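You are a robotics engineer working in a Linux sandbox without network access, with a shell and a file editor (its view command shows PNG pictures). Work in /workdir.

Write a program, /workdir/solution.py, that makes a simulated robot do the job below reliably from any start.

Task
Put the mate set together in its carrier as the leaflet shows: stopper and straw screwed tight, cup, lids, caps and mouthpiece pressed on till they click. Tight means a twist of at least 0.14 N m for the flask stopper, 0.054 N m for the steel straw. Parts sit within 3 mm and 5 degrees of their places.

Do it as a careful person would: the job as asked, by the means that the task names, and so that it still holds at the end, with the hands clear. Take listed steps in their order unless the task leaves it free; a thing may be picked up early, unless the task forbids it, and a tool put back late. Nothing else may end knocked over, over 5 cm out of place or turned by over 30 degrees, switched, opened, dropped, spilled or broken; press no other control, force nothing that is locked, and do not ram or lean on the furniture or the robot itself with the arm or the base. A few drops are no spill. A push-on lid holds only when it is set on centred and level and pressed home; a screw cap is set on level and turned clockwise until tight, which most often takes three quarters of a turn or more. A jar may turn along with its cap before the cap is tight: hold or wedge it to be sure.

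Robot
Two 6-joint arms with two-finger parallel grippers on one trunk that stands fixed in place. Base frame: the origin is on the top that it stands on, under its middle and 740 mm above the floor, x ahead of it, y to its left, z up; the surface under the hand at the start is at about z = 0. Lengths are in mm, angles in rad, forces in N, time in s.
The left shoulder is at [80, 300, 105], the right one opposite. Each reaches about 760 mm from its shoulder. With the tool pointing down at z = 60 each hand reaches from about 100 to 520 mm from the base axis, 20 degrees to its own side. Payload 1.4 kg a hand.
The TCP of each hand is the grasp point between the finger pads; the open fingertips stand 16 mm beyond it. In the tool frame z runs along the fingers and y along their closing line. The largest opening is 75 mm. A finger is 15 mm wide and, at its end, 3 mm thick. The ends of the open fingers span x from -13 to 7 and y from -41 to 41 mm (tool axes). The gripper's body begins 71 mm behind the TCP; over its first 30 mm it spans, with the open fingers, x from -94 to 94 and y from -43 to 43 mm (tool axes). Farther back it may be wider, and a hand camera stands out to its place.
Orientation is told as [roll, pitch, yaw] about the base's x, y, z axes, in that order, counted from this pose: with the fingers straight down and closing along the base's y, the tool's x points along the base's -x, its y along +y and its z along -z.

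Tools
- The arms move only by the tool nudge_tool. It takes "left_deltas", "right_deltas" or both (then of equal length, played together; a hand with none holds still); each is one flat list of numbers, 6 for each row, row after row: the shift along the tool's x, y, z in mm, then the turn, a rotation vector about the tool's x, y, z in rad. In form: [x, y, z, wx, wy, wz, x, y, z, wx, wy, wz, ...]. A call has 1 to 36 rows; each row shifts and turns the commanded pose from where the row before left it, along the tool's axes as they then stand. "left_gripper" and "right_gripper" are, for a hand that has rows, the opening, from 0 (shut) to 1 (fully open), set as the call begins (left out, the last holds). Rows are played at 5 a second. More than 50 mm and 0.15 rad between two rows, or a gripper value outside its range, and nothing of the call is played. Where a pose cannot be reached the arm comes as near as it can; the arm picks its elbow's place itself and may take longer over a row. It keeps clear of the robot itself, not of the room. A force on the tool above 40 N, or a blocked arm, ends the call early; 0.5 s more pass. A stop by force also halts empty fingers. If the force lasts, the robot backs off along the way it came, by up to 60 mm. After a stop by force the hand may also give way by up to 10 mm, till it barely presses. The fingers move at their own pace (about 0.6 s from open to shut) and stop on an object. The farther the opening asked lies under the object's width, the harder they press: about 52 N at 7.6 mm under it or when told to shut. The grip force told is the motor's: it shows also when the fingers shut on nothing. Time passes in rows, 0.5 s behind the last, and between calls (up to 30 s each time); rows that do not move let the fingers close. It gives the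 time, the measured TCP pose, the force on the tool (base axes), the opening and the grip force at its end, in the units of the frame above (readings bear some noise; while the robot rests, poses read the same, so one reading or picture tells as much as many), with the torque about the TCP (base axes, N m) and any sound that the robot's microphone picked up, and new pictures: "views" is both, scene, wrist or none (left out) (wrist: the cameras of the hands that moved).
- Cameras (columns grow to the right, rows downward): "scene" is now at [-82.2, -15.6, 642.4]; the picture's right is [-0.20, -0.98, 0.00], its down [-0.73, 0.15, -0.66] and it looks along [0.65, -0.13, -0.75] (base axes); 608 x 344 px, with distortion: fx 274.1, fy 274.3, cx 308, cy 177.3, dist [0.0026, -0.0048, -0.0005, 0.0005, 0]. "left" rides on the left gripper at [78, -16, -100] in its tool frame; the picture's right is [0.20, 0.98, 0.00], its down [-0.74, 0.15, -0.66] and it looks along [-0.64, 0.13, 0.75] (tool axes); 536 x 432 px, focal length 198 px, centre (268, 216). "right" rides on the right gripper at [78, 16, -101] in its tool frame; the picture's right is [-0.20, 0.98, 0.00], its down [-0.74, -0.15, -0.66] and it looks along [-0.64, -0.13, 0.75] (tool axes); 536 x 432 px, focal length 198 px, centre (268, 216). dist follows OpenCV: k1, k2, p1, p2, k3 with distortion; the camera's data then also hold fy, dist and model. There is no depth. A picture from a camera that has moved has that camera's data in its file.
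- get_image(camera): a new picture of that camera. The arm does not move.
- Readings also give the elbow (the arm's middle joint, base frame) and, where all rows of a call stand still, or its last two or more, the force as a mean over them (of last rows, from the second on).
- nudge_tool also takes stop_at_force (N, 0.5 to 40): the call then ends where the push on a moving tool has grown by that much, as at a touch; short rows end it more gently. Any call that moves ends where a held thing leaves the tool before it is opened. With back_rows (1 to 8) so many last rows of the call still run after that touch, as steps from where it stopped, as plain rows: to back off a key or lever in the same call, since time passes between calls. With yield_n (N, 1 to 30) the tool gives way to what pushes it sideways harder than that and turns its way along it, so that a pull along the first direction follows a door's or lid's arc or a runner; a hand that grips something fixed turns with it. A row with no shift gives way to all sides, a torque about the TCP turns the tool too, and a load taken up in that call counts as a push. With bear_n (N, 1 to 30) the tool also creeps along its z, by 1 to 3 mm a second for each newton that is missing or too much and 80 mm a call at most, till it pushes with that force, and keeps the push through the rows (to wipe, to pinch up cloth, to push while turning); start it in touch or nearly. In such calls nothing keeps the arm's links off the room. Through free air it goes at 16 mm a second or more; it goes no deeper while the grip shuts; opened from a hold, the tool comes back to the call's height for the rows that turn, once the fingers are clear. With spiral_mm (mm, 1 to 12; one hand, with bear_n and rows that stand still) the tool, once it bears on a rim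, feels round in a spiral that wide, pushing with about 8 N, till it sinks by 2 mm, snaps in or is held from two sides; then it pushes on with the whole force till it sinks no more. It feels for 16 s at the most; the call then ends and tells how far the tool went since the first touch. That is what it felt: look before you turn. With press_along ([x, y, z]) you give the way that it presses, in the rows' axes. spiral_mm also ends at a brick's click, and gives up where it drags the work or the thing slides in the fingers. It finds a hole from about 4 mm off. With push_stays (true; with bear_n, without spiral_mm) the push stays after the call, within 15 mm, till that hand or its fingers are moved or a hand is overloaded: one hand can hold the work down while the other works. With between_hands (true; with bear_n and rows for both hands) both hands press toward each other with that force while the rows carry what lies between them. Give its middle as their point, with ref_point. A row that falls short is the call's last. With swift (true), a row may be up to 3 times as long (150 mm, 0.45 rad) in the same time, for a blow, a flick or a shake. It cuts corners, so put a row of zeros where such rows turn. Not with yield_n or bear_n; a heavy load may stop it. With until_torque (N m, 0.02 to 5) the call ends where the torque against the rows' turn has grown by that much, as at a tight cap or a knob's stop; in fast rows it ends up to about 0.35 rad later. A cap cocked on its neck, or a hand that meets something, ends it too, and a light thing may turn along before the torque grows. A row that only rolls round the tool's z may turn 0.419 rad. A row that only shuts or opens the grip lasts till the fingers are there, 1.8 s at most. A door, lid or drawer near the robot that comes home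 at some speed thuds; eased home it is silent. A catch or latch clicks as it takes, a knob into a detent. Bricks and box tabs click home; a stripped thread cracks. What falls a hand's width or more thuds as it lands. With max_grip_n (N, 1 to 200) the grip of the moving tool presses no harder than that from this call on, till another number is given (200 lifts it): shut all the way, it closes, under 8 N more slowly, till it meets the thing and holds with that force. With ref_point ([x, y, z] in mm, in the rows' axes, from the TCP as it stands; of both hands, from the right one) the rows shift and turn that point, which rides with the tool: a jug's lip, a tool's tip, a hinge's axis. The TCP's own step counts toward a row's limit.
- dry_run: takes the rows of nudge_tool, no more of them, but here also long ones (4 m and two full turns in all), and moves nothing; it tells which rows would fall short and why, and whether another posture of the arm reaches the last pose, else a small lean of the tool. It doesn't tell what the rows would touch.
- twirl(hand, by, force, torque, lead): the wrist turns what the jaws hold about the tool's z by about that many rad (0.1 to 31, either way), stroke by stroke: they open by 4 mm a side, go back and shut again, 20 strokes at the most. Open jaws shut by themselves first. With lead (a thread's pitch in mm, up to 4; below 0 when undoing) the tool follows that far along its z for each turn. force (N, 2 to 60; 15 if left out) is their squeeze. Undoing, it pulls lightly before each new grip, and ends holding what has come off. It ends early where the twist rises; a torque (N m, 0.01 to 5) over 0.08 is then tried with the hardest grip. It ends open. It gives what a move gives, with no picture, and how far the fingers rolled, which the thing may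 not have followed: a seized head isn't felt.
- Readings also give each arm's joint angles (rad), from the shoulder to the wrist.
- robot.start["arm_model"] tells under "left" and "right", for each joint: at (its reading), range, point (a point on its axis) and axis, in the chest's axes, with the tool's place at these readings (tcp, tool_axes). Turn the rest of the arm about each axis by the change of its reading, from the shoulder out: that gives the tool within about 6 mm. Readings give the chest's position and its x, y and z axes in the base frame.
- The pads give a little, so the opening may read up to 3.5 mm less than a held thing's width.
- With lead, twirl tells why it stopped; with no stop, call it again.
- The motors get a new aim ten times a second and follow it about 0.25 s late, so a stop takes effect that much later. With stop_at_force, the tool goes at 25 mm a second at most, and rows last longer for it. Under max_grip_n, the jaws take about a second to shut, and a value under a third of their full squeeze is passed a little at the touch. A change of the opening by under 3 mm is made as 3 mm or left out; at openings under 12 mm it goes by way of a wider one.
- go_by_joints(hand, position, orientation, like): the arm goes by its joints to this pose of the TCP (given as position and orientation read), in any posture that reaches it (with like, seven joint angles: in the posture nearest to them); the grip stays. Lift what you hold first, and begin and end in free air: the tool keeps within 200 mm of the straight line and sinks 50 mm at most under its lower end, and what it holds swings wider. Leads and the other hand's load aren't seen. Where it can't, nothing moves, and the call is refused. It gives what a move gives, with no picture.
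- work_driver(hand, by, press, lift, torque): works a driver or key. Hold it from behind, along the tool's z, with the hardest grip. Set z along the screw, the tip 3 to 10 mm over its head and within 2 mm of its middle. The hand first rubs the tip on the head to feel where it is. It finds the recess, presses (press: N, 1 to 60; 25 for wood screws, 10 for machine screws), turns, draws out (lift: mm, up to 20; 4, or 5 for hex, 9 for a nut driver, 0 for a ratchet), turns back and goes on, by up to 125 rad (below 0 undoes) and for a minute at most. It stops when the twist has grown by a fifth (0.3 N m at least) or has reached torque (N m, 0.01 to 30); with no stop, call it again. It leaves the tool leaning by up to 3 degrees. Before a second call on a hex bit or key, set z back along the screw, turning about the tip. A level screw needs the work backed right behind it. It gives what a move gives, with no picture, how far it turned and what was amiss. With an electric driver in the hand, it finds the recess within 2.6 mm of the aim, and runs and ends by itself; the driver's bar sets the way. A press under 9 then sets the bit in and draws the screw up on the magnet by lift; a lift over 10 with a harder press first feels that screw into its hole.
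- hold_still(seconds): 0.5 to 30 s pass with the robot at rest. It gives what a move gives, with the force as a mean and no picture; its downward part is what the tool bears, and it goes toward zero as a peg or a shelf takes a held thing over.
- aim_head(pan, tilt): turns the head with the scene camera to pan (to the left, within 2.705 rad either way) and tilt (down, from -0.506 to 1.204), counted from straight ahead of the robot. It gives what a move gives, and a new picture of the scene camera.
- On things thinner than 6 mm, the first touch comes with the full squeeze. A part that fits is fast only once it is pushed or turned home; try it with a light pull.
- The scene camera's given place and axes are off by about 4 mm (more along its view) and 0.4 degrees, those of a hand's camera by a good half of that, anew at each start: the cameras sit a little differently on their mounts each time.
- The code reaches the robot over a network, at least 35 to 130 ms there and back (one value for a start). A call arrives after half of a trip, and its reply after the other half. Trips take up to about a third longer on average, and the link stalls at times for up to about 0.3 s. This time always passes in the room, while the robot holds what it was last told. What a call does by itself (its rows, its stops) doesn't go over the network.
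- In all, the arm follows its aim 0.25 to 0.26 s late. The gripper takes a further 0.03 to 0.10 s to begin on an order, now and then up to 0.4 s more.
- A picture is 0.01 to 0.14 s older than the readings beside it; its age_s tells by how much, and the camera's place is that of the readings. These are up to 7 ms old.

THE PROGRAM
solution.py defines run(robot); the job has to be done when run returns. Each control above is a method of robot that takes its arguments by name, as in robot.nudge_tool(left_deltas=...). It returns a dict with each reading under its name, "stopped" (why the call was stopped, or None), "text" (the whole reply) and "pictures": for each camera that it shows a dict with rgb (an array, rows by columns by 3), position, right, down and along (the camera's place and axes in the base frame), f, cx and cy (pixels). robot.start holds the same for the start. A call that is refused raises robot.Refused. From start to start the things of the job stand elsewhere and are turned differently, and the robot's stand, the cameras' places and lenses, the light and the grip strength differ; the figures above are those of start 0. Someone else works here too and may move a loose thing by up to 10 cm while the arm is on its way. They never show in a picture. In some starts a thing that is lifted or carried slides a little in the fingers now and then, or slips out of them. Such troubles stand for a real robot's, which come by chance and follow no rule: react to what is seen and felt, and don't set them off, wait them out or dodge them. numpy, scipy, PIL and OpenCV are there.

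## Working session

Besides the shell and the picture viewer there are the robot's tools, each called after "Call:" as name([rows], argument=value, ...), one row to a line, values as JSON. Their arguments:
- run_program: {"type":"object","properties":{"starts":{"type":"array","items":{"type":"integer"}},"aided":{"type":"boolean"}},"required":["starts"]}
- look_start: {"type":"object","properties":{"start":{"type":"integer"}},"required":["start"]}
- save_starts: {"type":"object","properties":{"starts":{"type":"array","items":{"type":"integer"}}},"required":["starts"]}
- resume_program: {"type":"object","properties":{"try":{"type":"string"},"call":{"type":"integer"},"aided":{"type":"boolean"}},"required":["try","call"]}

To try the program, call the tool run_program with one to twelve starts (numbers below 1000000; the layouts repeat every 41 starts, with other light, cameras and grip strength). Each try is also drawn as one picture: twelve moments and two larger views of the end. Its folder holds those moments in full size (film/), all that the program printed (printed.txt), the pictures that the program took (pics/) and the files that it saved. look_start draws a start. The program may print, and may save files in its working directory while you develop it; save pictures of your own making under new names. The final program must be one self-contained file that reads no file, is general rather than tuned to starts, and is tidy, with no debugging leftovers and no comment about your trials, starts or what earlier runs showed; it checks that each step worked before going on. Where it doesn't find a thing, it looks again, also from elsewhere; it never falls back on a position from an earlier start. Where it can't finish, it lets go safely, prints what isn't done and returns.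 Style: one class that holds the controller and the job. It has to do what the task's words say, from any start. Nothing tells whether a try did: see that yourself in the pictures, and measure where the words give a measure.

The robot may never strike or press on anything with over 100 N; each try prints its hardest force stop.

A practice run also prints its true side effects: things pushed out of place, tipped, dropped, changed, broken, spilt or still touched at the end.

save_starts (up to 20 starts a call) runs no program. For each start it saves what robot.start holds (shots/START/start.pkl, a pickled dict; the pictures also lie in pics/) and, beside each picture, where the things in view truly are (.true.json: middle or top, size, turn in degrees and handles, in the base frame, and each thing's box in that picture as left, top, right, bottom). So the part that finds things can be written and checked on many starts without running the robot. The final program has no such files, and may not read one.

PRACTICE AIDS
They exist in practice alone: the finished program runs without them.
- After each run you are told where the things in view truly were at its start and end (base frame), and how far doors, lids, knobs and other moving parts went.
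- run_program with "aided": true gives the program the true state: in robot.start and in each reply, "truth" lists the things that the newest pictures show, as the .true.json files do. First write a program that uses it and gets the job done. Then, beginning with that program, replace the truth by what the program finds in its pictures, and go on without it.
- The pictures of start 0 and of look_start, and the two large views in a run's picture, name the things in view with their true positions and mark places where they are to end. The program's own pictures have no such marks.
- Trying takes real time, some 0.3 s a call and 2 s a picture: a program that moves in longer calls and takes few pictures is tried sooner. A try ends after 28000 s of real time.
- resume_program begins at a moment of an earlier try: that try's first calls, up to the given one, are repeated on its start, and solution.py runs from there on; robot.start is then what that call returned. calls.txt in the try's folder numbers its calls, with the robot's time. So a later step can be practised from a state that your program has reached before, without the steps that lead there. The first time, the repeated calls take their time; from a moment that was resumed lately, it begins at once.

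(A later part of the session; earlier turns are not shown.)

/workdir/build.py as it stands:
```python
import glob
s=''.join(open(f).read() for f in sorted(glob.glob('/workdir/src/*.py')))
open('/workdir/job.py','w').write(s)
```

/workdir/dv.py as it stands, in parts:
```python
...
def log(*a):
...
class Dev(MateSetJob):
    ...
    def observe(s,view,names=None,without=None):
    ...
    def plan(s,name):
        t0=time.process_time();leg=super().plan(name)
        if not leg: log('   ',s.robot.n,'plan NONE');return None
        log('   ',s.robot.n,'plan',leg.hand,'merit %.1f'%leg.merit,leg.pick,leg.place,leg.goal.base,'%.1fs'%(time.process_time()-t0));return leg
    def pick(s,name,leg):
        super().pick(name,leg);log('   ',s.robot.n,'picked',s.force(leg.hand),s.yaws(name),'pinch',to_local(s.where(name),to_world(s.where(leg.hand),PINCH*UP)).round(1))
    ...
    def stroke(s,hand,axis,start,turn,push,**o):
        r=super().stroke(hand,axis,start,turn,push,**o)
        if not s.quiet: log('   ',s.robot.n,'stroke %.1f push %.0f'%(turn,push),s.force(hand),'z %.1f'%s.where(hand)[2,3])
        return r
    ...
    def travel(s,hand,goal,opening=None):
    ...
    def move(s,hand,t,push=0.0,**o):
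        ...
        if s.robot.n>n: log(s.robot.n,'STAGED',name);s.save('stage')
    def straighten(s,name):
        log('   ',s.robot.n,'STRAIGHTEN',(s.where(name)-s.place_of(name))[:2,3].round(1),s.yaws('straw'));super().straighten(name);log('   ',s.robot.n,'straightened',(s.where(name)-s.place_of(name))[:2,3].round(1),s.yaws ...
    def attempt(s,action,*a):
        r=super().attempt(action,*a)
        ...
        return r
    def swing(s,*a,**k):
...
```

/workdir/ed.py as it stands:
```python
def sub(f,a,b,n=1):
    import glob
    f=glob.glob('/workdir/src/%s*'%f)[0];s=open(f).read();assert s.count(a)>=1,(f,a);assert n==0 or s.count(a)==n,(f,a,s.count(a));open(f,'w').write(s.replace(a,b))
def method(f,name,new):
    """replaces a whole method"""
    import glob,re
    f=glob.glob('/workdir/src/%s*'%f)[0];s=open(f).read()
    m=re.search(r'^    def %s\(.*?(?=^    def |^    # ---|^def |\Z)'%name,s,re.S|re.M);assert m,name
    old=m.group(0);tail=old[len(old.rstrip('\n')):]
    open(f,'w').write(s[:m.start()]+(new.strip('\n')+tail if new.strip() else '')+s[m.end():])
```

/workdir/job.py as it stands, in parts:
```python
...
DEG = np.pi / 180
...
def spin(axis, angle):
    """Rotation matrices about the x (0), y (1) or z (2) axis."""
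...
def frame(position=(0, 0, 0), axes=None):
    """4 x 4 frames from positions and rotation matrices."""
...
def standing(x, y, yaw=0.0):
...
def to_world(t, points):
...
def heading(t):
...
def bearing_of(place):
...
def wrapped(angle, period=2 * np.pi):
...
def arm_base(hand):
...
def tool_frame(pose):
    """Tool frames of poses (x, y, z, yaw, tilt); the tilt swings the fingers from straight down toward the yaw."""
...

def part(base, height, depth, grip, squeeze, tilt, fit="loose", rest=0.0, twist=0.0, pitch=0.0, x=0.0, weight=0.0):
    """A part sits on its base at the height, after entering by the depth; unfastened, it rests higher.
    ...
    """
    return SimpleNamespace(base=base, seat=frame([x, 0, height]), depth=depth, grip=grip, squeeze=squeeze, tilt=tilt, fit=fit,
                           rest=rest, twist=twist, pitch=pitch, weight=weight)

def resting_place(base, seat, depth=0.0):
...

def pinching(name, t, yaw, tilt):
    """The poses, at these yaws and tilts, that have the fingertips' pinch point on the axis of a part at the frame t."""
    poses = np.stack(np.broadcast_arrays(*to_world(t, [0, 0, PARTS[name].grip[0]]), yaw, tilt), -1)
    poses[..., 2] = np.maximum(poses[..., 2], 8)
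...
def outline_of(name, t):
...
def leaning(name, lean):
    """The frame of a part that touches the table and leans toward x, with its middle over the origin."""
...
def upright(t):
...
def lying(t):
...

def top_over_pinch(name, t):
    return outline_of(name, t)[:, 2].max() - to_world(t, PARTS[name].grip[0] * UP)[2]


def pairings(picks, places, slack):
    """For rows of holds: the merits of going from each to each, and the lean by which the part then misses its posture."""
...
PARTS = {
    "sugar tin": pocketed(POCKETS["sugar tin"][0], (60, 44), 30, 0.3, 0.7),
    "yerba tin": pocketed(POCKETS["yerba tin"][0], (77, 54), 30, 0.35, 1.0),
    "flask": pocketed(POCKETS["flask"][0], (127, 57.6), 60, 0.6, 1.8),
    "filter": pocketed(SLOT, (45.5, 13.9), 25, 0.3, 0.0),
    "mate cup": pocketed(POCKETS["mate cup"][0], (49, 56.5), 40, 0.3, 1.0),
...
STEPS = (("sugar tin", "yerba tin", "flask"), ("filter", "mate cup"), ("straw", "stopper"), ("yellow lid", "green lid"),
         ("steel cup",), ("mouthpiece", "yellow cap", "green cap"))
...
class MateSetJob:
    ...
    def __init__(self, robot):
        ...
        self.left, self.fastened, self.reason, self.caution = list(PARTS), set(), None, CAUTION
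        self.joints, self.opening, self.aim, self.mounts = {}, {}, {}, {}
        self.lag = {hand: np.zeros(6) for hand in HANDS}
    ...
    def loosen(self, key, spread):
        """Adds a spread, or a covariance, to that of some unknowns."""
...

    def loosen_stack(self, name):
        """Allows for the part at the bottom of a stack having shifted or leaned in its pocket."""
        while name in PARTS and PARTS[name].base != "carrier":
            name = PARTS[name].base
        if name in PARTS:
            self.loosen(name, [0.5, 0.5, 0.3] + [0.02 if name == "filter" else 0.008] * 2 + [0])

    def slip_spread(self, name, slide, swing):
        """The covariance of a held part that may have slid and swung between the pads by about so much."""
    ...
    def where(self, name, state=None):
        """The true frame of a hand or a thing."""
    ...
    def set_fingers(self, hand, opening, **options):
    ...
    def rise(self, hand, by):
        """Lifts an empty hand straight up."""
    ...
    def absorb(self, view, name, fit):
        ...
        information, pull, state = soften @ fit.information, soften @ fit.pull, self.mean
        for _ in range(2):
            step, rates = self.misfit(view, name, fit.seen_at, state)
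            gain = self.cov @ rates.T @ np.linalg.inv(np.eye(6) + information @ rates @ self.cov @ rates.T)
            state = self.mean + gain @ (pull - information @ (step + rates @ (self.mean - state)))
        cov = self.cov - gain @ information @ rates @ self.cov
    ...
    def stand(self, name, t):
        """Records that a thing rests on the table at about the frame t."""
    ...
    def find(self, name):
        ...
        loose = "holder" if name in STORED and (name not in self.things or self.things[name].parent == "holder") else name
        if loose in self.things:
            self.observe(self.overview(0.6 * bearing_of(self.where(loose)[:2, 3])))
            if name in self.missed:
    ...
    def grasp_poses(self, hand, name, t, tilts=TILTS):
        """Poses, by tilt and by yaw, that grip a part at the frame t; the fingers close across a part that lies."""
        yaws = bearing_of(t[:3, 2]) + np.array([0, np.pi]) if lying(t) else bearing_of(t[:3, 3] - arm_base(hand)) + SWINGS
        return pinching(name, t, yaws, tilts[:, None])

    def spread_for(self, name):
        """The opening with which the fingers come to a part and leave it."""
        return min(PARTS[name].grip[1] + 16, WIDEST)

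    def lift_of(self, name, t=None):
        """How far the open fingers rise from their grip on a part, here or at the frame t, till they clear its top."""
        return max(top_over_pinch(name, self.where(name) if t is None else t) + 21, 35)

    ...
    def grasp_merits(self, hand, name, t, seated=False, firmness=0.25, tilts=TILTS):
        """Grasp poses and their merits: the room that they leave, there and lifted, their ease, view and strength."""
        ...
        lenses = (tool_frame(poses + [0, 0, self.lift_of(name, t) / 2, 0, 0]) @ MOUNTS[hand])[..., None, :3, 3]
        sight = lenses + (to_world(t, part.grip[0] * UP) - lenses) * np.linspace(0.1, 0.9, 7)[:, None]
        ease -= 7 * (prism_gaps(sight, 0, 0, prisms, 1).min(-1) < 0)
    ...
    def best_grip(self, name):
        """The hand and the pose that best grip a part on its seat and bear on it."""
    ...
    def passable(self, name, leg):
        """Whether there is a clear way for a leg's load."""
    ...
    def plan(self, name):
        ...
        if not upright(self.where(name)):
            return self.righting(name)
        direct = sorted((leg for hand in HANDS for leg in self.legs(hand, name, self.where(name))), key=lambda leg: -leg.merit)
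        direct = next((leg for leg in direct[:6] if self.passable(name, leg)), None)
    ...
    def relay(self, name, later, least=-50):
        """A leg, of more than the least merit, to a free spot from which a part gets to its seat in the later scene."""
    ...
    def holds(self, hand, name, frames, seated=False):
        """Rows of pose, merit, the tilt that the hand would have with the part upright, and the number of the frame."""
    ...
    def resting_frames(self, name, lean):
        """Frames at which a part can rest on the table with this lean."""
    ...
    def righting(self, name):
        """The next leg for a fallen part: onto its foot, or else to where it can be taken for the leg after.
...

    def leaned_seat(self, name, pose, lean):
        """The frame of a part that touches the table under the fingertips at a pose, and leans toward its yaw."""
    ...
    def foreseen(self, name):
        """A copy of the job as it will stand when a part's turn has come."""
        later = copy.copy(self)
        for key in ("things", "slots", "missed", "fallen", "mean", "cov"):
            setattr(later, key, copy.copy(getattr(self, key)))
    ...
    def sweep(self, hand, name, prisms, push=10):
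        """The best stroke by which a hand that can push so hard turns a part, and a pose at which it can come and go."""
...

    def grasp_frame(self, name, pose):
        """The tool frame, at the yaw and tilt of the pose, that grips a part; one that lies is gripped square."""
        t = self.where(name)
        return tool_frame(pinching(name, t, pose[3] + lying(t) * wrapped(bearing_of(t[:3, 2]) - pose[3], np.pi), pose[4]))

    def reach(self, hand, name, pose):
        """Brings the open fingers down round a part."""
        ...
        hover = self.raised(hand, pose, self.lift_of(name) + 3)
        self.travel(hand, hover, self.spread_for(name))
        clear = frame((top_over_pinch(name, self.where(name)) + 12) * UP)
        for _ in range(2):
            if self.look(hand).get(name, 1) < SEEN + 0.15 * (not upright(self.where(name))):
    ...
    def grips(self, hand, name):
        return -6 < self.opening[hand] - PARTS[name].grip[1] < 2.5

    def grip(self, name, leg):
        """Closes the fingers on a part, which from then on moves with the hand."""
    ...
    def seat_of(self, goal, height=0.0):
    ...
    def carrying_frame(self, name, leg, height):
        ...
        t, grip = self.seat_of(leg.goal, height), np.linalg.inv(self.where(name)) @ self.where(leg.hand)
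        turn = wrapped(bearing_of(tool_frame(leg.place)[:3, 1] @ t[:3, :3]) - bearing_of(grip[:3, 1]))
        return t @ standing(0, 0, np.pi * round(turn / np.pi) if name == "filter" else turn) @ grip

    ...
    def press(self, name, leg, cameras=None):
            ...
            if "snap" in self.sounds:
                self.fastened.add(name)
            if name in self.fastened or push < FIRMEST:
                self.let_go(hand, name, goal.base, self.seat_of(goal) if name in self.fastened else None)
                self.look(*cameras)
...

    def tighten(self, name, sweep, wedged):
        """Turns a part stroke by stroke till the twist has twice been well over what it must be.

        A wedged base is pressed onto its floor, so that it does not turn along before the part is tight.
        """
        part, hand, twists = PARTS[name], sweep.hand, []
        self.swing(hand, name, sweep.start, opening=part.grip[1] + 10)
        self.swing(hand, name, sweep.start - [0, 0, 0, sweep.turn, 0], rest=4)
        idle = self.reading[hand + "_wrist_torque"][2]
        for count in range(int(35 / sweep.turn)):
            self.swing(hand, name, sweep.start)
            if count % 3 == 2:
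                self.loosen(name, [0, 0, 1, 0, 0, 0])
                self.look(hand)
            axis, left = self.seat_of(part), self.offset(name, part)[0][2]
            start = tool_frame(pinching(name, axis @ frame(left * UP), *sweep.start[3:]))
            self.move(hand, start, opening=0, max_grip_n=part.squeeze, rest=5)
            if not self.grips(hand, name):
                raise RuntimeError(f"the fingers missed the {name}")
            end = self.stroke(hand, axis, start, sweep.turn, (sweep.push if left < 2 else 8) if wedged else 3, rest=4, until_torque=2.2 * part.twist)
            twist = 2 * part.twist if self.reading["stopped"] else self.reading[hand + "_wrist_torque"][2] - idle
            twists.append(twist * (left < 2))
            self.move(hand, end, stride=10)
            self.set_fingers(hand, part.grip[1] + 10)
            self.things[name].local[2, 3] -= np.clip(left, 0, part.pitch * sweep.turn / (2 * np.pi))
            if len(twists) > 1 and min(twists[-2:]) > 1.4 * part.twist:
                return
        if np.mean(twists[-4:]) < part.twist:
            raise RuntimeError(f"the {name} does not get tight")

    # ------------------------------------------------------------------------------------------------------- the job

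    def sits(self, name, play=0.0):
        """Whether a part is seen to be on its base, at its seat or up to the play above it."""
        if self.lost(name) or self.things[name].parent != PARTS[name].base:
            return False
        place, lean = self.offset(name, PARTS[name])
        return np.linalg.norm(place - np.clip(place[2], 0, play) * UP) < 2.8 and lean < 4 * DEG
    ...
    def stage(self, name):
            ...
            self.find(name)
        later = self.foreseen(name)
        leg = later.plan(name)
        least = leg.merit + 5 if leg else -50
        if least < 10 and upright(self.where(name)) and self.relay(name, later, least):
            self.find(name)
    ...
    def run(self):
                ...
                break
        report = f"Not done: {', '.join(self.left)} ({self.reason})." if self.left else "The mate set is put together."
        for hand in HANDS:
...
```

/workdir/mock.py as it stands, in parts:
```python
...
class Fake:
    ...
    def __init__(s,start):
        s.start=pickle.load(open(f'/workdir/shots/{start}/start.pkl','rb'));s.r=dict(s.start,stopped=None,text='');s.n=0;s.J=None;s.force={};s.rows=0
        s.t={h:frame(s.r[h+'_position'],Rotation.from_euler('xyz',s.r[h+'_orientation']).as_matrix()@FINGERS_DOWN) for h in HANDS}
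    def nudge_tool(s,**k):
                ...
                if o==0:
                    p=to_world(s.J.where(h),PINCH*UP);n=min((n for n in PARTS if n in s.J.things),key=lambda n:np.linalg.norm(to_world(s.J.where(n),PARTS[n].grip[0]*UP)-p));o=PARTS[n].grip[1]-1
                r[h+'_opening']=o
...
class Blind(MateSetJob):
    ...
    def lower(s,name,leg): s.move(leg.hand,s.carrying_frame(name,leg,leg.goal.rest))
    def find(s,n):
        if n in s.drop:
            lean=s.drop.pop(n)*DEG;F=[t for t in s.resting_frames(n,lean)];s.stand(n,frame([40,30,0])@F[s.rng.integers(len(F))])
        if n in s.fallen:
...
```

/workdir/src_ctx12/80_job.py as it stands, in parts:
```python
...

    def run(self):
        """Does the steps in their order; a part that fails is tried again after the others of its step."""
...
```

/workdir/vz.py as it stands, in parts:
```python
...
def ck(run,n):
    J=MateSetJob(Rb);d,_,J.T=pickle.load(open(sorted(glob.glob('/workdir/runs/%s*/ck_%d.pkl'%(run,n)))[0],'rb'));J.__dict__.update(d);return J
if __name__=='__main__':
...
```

```bash
cd /workdir && cat > /tmp/t.py <<'E'
import sys,re;sys.path.insert(0,'/workdir')
from ed import *
sub('22','''def part(base,''','''def pinch_at(height, width, skew=0.0, give=6.0):
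    """A grip round a point of a part's axis, square to it or askew; the fingers close to the width, or by the give less."""
    return SimpleNamespace(point=height * UP, width=width, skew=skew, give=give)


def odd_pinches(name):
    """Pairs of a doubt and a grip that is good enough to carry a part that lies."""
    form, found = SHAPES[name], []
    side = np.r_[np.linspace(form.profile[:-1], form.profile[1:], 30).reshape(-1, 2),
                 np.c_[np.hypot(*form.edges[:, :2].T), form.edges[:, 2]]]
    for share in (0.3, 0.5, 0.7, 0.9):
        for skew in np.arange(8) * np.pi / 8:
            across, along = ((np.r_[side, side * [-1, 1]] - [0, share * form.height]) @ spin(2, skew)[:2, :2]).T
            span = np.r_[across[np.abs(along) < 8], 0]
            width = 2 * np.abs(span).max()
            if width - 8 < np.ptp(span) and 6 < width < WIDEST - 6:
                found.append((abs(np.sin(2 * skew)) + 2 * abs(share - 0.5), pinch_at(share * form.height, width, skew, width - 4)))
    return found


def part(base,''')
sub('22','''depth=depth, grip=grip, squeeze=squeeze, tilt=tilt, fit=fit,
                           rest=rest,''','''depth=depth, pinch=pinch_at(*grip), squeeze=squeeze, tilt=tilt,
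                           fit=fit, rest=rest,''')
sub('22','''def pinching(name, t, yaw, tilt):
    """The poses, at these yaws and tilts, that have the fingertips' pinch point on the axis of a part at the frame t."""
    poses = np.stack(np.broadcast_arrays(*to_world(t, [0, 0, PARTS[name].grip[0]]), yaw, tilt), -1)''','''def pinching(pinch, t, yaw, tilt):
    """The poses, at these yaws and tilts, that have the fingertips at the point of a pinch on a part at the frame t."""
    poses = np.stack(np.broadcast_arrays(*to_world(t, pinch.point), yaw, tilt), -1)''')
sub('22','''def top_over_pinch(name, t):
    return outline_of(name, t)[:, 2].max() - to_world(t, PARTS[name].grip[0] * UP)[2]


''','')
sub('30','''        self.joints, self.opening,''','''        self.pinch = {name: part.pinch for name, part in PARTS.items()}
        self.joints, self.opening,''')
method('30','loosen_stack','''    def loosen_stack(self, name):
        """Allows for the part at the bottom of a stack having shifted or leaned in the carrier; with the straw on it leans far."""
        while name in PARTS and name in self.things and self.things[name].parent != "carrier":
            name = self.things[name].parent
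        if name in PARTS and name in self.things:
            lean = 0.008 if name != "filter" else 0.05 if "straw" in self.fastened else 0.02
            self.loosen(name, [0.5, 0.5, 0.3, lean, lean, 0])
''')
sub('55','''        yaws = bearing_of(t[:3, 2]) + np.array([0, np.pi]) if lying(t) else bearing_of(t[:3, 3] - arm_base(hand)) + SWINGS
        return pinching(name, t, yaws, tilts[:, None])''','''        pinch = self.pinch[name]
        yaws = bearing_of(t[:3, 2]) + pinch.skew + np.array([0, np.pi]) if lying(t) else bearing_of(t[:3, 3] - arm_base(hand)) + SWINGS
        return pinching(pinch, t, yaws, tilts[:, None])''')
sub('55','''    def lift_of(self''','''    def top_over_pinch(self, name, t):
        return outline_of(name, t)[:, 2].max() - to_world(t, self.pinch[name].point)[2]

    def lift_of(self''')
sub('55','max(top_over_pinch(','max(self.top_over_pinch(')
sub('60','frame((top_over_pinch(','frame((self.top_over_pinch(')
sub('55','part.grip[0] * UP','self.pinch[name].point')
sub('55','''            return self.righting(name)
''','''            return self.righting(name) or self.dislodging(name)
''')
sub('55','''    def leaned_seat(''','''    def dislodging(self, name):
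        """A leg that takes a part from where it lies too cramped for its proper grip, and lays it down in the open."""
        t, options = self.where(name), []
        for doubt, self.pinch[name] in odd_pinches(name) if lying(t) else ():
            options += [(row[5] - 5 * doubt, hand, self.pinch[name], row[:5]) for hand in HANDS for row in self.holds(hand, name, [t])]
        seats = self.resting_frames(name, np.arccos(t[2, 2])) if options else []
        for _, hand, self.pinch[name], pick in sorted(options, key=lambda option: -option[0])[:18:3]:
            end, legs = int(np.cos(pick[3] - bearing_of(t[:3, 2]) - self.pinch[name].skew) < 0), []
            for seat in seats:
                poses, merits = self.grasp_merits(hand, name, seat, tilts=pick[4:])
                legs.append(SimpleNamespace(merit=merits[0, end], hand=hand, pick=pick, place=poses[0, end], goal=resting_place(None, seat)))
            for leg in sorted(legs, key=lambda leg: -leg.merit)[:2]:
                if leg.merit > -50 and self.passable(name, leg):
                    return leg
        return None

    def leaned_seat(''')
sub('55','for key in ("things", "slots",','for key in ("things", "slots", "pinch",')
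method('60','grasp_frame','''    def grasp_frame(self, name, pose):
        """The tool frame, at the yaw and tilt of the pose, that grips a part; the yaw follows one that lies."""
        t, pinch = self.where(name), self.pinch[name]
        return tool_frame(pinching(pinch, t, pose[3] + lying(t) * wrapped(bearing_of(t[:3, 2]) + pinch.skew - pose[3], np.pi), pose[4]))
''')
sub('60','return -6 < self.opening[hand] - PARTS[name].grip[1] < 2.5','return -self.pinch[name].give < self.opening[hand] - self.pinch[name].width < 2.5')
sub('60','to_world(t, [0, 0, PARTS[name].grip[0]])','to_world(t, self.pinch[name].point)')
sub('60','''        turn = wrapped(bearing_of(tool_frame(leg.place)[:3, 1] @ t[:3, :3]) - bearing_of(grip[:3, 1]))
''','''        wanted = t[:3, :3].T @ tool_frame(leg.place)[:3, :3] @ grip[:3, :3].T
        turn = np.arctan2(wanted[1, 0] - wanted[0, 1], wanted[0, 0] + wanted[1, 1])
''')
sub('60','''        self.travel(hand, hover, self.spread_for(name))
''','''        self.travel(hand, hover, self.spread_for(name))
        self.loosen_stack(name)
''')
method('60','straighten','''    def straighten(self):
        """Makes sure that the straw stands upright in the slot, and stands it up by its mouthpiece if it leans."""
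        name = "mouthpiece"
        for _ in range(5):
            self.loosen_stack(name)
            self.look_around(name, to_world(self.where("straw"), 80 * UP), 2)
            if np.linalg.norm((self.where(name) - self.place_of(name))[:2, 3]) < 3.5:
                return
            hand, pose = self.best_grip(name)
            self.reach(hand, name, pose)
            self.set_fingers(hand, 0, max_grip_n=PARTS[name].squeeze)
            self.move(hand, tool_frame(pinching(self.pinch[name], self.place_of(name), *pose[3:])), stride=2, rest=3)
            self.put("filter", self.place_of("filter"), [0.5, 0.5, 0.3, 0, 0, 0.05], "carrier")
            self.set_fingers(hand, self.spread_for(name))
            self.rise(hand, self.lift_of(name))
        raise RuntimeError("the straw leans")
''')
sub('60','''        self.fastened.add(name)
        self.let_go(hand, name, leg.goal.base)
''','''        self.fastened.add(name)
        self.let_go(hand, name, leg.goal.base, self.seat_of(leg.goal, self.offset(name, leg.goal)[0][2]))
''')
method('60','tighten','''    def tighten(self, name, sweep, wedged):
        """Turns a part stroke by stroke till the twist has twice been well over what it must be.

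        A wedged base is pressed onto its floor, so that it turns along only when the part is tight: that hides the twist,
        so the part is turned for more than a full turn after it is seen to be down.  The straw is turned upright.
        """
        part, hand, twists, lefts = PARTS[name], sweep.hand, [], []
        self.swing(hand, name, sweep.start)
        self.swing(hand, name, sweep.start - [0, 0, 0, sweep.turn, 0], rest=4)
        idle = self.reading[hand + "_wrist_torque"][2]
        for count in range(int(40 / sweep.turn)):
            self.swing(hand, name, sweep.start)
            if count % 3 == 2 or name == "straw":
                self.loosen(name, [0, 0, 0.6, 0, 0, 0])
                self.loosen_stack(name)
                self.look(hand)
            lefts.append(self.offset(name, part)[0][2])
            self.move(hand, self.grasp_frame(name, sweep.start), opening=0, max_grip_n=part.squeeze, rest=5)
            if not self.grips(hand, name):
                raise RuntimeError(f"the fingers missed the {name}")
            if name == "straw":
                self.put("filter", self.place_of("filter"), [0.3, 0.3, 0.3, 0, 0, 0.05], "carrier")
            axis, near = self.seat_of(part, lefts[-1]), lefts[-1] < 2
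            start = tool_frame(pinching(part.pinch, axis, *sweep.start[3:]))
            if wedged:
                end = self.stroke(hand, axis, start, sweep.turn, sweep.push if near else 8, rest=2)
            else:
                end = self.stroke(hand, axis, start, sweep.turn, 3, rest=4, until_torque=2.2 * part.twist)
            twists.append(near * (2 * part.twist if self.reading["stopped"] else self.reading[hand + "_wrist_torque"][2] - idle))
            self.move(hand, end, stride=10)
            self.set_fingers(hand, self.spread_for(name))
            self.things[name].local[2, 3] -= np.clip(lefts[-1], 0, part.pitch * sweep.turn / (2 * np.pi))
            if np.sum(np.less(lefts, 1)) * sweep.turn > 7 if wedged else count and min(twists[-2:]) > 1.4 * part.twist:
                return
        if wedged or np.mean(twists[-4:]) < part.twist:
            raise RuntimeError(f"the {name} does not get tight")
''')
for f in ('30_state','55_plans','60_handling'):
    s=open('src/%s.py'%f).read()
    s=s.replace('PARTS[name].grip[0] * UP','self.pinch[name].point').replace('PARTS[name].grip[1]','self.pinch[name].width')
    open('src/%s.py'%f,'w').write(s)
sub('50','''        if loose in self.things:
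            self.observe(''','''        self.pinch[name] = PARTS[name].pinch
        self.loosen_stack(name)
        if loose in self.things:
            self.observe(''')
sub('80','''        if not leg:
            raise''','''        if not leg:
            (self.fallen if name in self.strayed else self.strayed).add(name)
            raise''')
sub('80','''        later = self.foreseen(name)
        leg = later.plan(name)
        least = leg.merit + 5 if leg else -50
        if least < 10 and upright(self.where(name)) and self.relay(name, later, least):''','''        later = self.foreseen(name)
        leg = upright(self.where(name)) and later.plan(name)
        least = leg.merit + 5 if leg else -50
        if least < 10 and upright(self.where(name)) and self.relay(name, later, least):''')
sub('80','''        for _ in range(2):
            if name == "mouthpiece" and np.linalg.norm((self.where(name) - self.place_of(name))[:2, 3]) > 3:
                self.straighten(name)
''','')
sub('80','''        report = f"Not''','''        if "mouthpiece" not in self.left and not any(self.attempt(self.straighten) or self.attempt(self.recover) and False for _ in range(3)):
            self.left.append("upright straw")
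        report = f"Not''')
s=open('dv.py').read()
a=s.index('    def straighten(s,name):');b=s.index('    def attempt(s,action')
s=s[:a]+'''    def straighten(s):
        log('   ',s.robot.n,'STRAIGHT?',s.yaws('straw'));super().straighten();log('   ',s.robot.n,'straight',(s.where('mouthpiece')-s.place_of('mouthpiece'))[:2,3].round(1),s.yaws('straw'))
'''+s[b:]
s=s.replace("""'z %.1f'%s.where(hand)[2,3])""","""'z %.1f'%s.where(hand)[2,3],'lean %.1f/%s'%(np.arccos(s.where('straw')[2,2].clip(-1,1))/DEG,s.robot.truth.get('straw',{}).get('tilt')))""")
open('dv.py','w').write(s)
s=open('mock.py').read()
s=s.replace('PARTS[n].grip[0]*UP','s.J.pinch[n].point').replace('PARTS[n].grip[1]','s.J.pinch[n].width').replace("    def find(s,n):\n","    def find(s,n):\n        s.pinch[n]=PARTS[n].pinch\n")
open('mock.py','w').write(s)
E
python /tmp/t.py; grep -n "\.grip\[" src/*.py
```

```text
(no output)
```

```bash
cd /workdir && cat > /tmp/t.py <<'E'
import sys,re;sys.path.insert(0,'/workdir')
from ed import *
s=open('src/80_job.py').read()
a=s.index('    def run(self):');b=s.index('        report = f"Not')
s=s[:a]+'''    def persist(self, action, *arguments):
        """Tries an action up to three times, with the hands emptied after each setback; tells whether it went through."""
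        for _ in range(3):
            if self.attempt(action, *arguments):
                return True
            self.attempt(self.recover)
        return False

    def run(self):
        """Does the steps in their order; a part that fails is tried again after the others of its step."""
        self.persist(self.survey)
        for name in [name for step in STEPS[1:] for name in step if name in self.things]:
            self.persist(self.stage, name)
        for step in STEPS:
            for name in step * 3:
                if name in self.left:
                    self.persist(self.assemble, name)
            if set(step) & set(self.left) - self.fastened:
                break
        if "mouthpiece" not in self.left and not self.persist(self.straighten):
            self.left.append("filter")
'''+s[b:]
open('src/80_job.py','w').write(s)
s=open('vz.py').read()
s=s.replace("J.__dict__.update(d);return J","J.__dict__.update(d);J.robot=Rb;return J")
open('vz.py','w').write(s)
E
python /tmp/t.py; python build.py; cat > /tmp/t.py <<'E'
import sys;sys.path.insert(0,'/workdir')
from vz import *
for run,n,name in [('033_start1',372,'green cap'),('033_start0',241,'yellow cap'),('034_start9',240,'mate cup'),('033_start2',70,'yellow lid'),('033_start2',352,'mouthpiece'),('034_start24',143,'flask')]:
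    J=ck(run,n)
    if name=='flask': J.stand(name,standing(610,137,158*DEG)@frame([45-92.3,0,0])@leaning(name,np.pi/2));print(J.where('leaflet')[:3,3],heading(J.where('leaflet'))/DEG)
    for c in (6,0):
        J.caution=c;J.pinch[name]=PARTS[name].pinch;t0=time.time();r=J.righting(name);L=J.dislodging(name);p=J.pinch[name]
        print(name,c,bool(r),len(odd_pinches(name)),L and ('%.0f'%L.merit,L.hand,L.pick,L.place,p.point[2].round(),round(p.width),round(p.skew/DEG)),'%.1fs'%(time.time()-t0))
E
python /tmp/t.py; python mock.py 12 0 straw:90 flask:90 "yellow cap:90" 2>&1 | cut -c1-420
```

```text
green cap 6 False 26 ('13', 'right', array([507.64, -18.64,  23.48,   6.36,   0.4 ]), array([ 377.48, -178.17,   23.48,    6.68,    0.4 ]), np.float64(12.0), 36, 135) 3.3s
green cap 0 False 26 ('13', 'right', array([510.28, -17.71,  23.48,   6.75,   0.4 ]), array([ 381.08, -176.6 ,   23.48,    6.68,    0.4 ]), np.float64(15.0), 35, 158) 2.9s
yellow cap 6 False 27 ('13', 'left', array([283.04,  92.86,  21.95,   4.59,   0.1 ]), array([415.48, 272.72,  21.95,   6.28,   0.1 ]), np.float64(15.0), 30, 158) 2.5s
yellow cap 0 False 27 ('13', 'left', array([281.26,  99.34,  21.95,   4.59,   0.1 ]), array([409.27, 270.15,  21.95,   6.28,   0.1 ]), np.float64(8.0), 27, 158) 2.5s
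mate cup 6 False 12 None 1.9s
mate cup 0 False 12 None 2.0s
yellow lid 6 False 11 ('14', 'right', array([127.59, -29.23,  27.25,   1.09,   0.2 ]), array([ 260.31, -123.4 ,   27.25,    0.79,    0.2 ]), np.float64(20.0), 40, 90) 2.9s
yellow lid 0 True 11 ('14', 'right', array([127.59, -29.23,  27.25,   1.09,   0.2 ]), array([ 260.31, -123.4 ,   27.25,    0.79,    0.2 ]), np.float64(20.0), 40, 90) 1.1s
mouthpiece 6 False 19 ('13', 'left', array([66.43, 43.88, 16.41,  3.76,  0.7 ]), array([ 163.61, -194.58,   16.41,    5.11,    0.7 ]), np.float64(22.0), 14, 0) 2.9s
mouthpiece 0 False 19 ('13', 'left', array([66.43, 43.88, 16.41,  3.76,  0.7 ]), array([ 163.61, -194.58,   16.41,    5.11,    0.7 ]), np.float64(22.0), 14, 0) 2.9s
[652.61 -80.54   0.01] -88.71581703765222
flask 6 False 12 ('14', 'left', array([535.69, 167.02,  37.88,   5.9 ,   0.6 ]), array([342.56, 270.  ,  37.88,   6.28,   0.6 ]), np.float64(166.0), 45, 0) 1.5s
flask 0 False 12 ('14', 'left', array([535.69, 167.02,  37.88,   5.9 ,   0.6 ]), array([342.56, 270.  ,  37.88,   6.28,   0.6 ]), np.float64(166.0), 45, 0) 1.5s
12 The mate set is put together.
    yca:R1/13> [no clear way for the right hand] sti:R3/14 yti:R3/13 ffl:L-1/8> ffl:R5/11 ffi:R3/13 mcu:R3/14 sst:L-4/9 (r2.0) sst:L5/14> sst:R7/13 (l0.4W24) yli:L8/9 gli:L7/10 scu:R9/2 mmo:R6/11 yca:R7/6> yca:R2/14 gca:R7/7 393 3897 calls 22s
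0 The mate set is put together.
    sti:R4/14 yti:L3/14 ffl:L-1/9> ffl:L-1/9> ffl:L6/14 ffi:R3/13 mcu:R3/13 sst:R-2/2 (r2.0) sst:L5/14 (r1.6h) yli:R2/13 gli:L2/14> gli:R5/12 scu:L5/9 mmo:R4/13 yca:R7/6> yca:R2/13 gca:R4/13 316 3013 calls 16s
```

```bash
cd /workdir && ls && wc -l src/*.py && cat solution.py && python build.py && timeout 550 python mock.py smoke 2>&1 | tail -15
```

```text
__pycache__
ba.py
ba2.py
ba_out.pkl
ba_prep.py
ba_views.pkl
build.py
carfit.pkl
carfit.py
closeup.py
dev.py
devjob.py
dv.py
ed.py
errfit.py
errfit2.py
exp_drop.py
exp_full.py
fall.py
fingerfit.py
hues.py
job.py
kin.py
lay.py
lg.sh
mem.txt
mock.py
mont.py
msum.py
o1.txt
o2.txt
ov.py
pics
r2.sh
replay.py
rp.py
runs
rv.sh
shapefit.py
shapes.txt
shapes_fit.txt
shots
solution.py
src
src_ctx10
src_ctx11
src_ctx12
src_ctx8
src_ctx9
start0
t1.py
t10.py
t11.py
t12.py
t13.py
t14.py
t15.py
t16.py
t17.py
t18.py
t19.py
t2.py
t20.py
t3.py
t4.py
t4h.py
t5.py
t6.py
t7.py
t8.py
t9.py
tab.py
tab2.py
v
vis.py
vs.py
vz.py
   242 src/10_geometry.py
   229 src/20_shapes.py
   103 src/22_parts.py
   177 src/25_pictures.py
   132 src/30_state.py
   231 src/40_motion.py
   419 src/50_seeing.py
   246 src/55_plans.py
   337 src/60_handling.py
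   117 src/80_job.py
  2233 total
import sys,os
os.environ['OMP_NUM_THREADS']='1'
sys.path.insert(0,'/workdir')
from dv import *
def run(robot): go(robot)
, [0.03491, 3.10669], [-2.05949, 2.05949]], 'point': [[60.0, -300.0, -40.9], [80.0, -299.8, 0.0], [80.0, -299.8, 0.0], [195.6, -299.0, 237.4], [447.2, -297.3, 256.1], [484.8, -297.0, 181.1], [444.4, -297.1, 146.8]], 'axis': [[0.0, 0.0, 1.0], [-0.007, 1.0, 0.0], [0.0, 0.0, 0.0], [-0.007, 1.0, 0.0], [-0.007, 1.0, 0.0], [-0.9997, -0.007, 0.0253], [-0.0253, 0.0062, -0.9997]], 'slides': [False, False, False, False, False, False, False], 'tcp': [397.1, -296.8, 16.9], 'tool_axes': [[-0.9996, -0.0121, 0.0253], [-0.0119, 0.9999, 0.0065], [-0.0253, 0.0062, -0.9997]]}}, 'heard': 'snap'}
    12 relocated flask by 1  [600.  155.2]
    12 identify flask 1 views [(67, 0, 0), (25, 90, 17), (-1, 90, -71)]  
```

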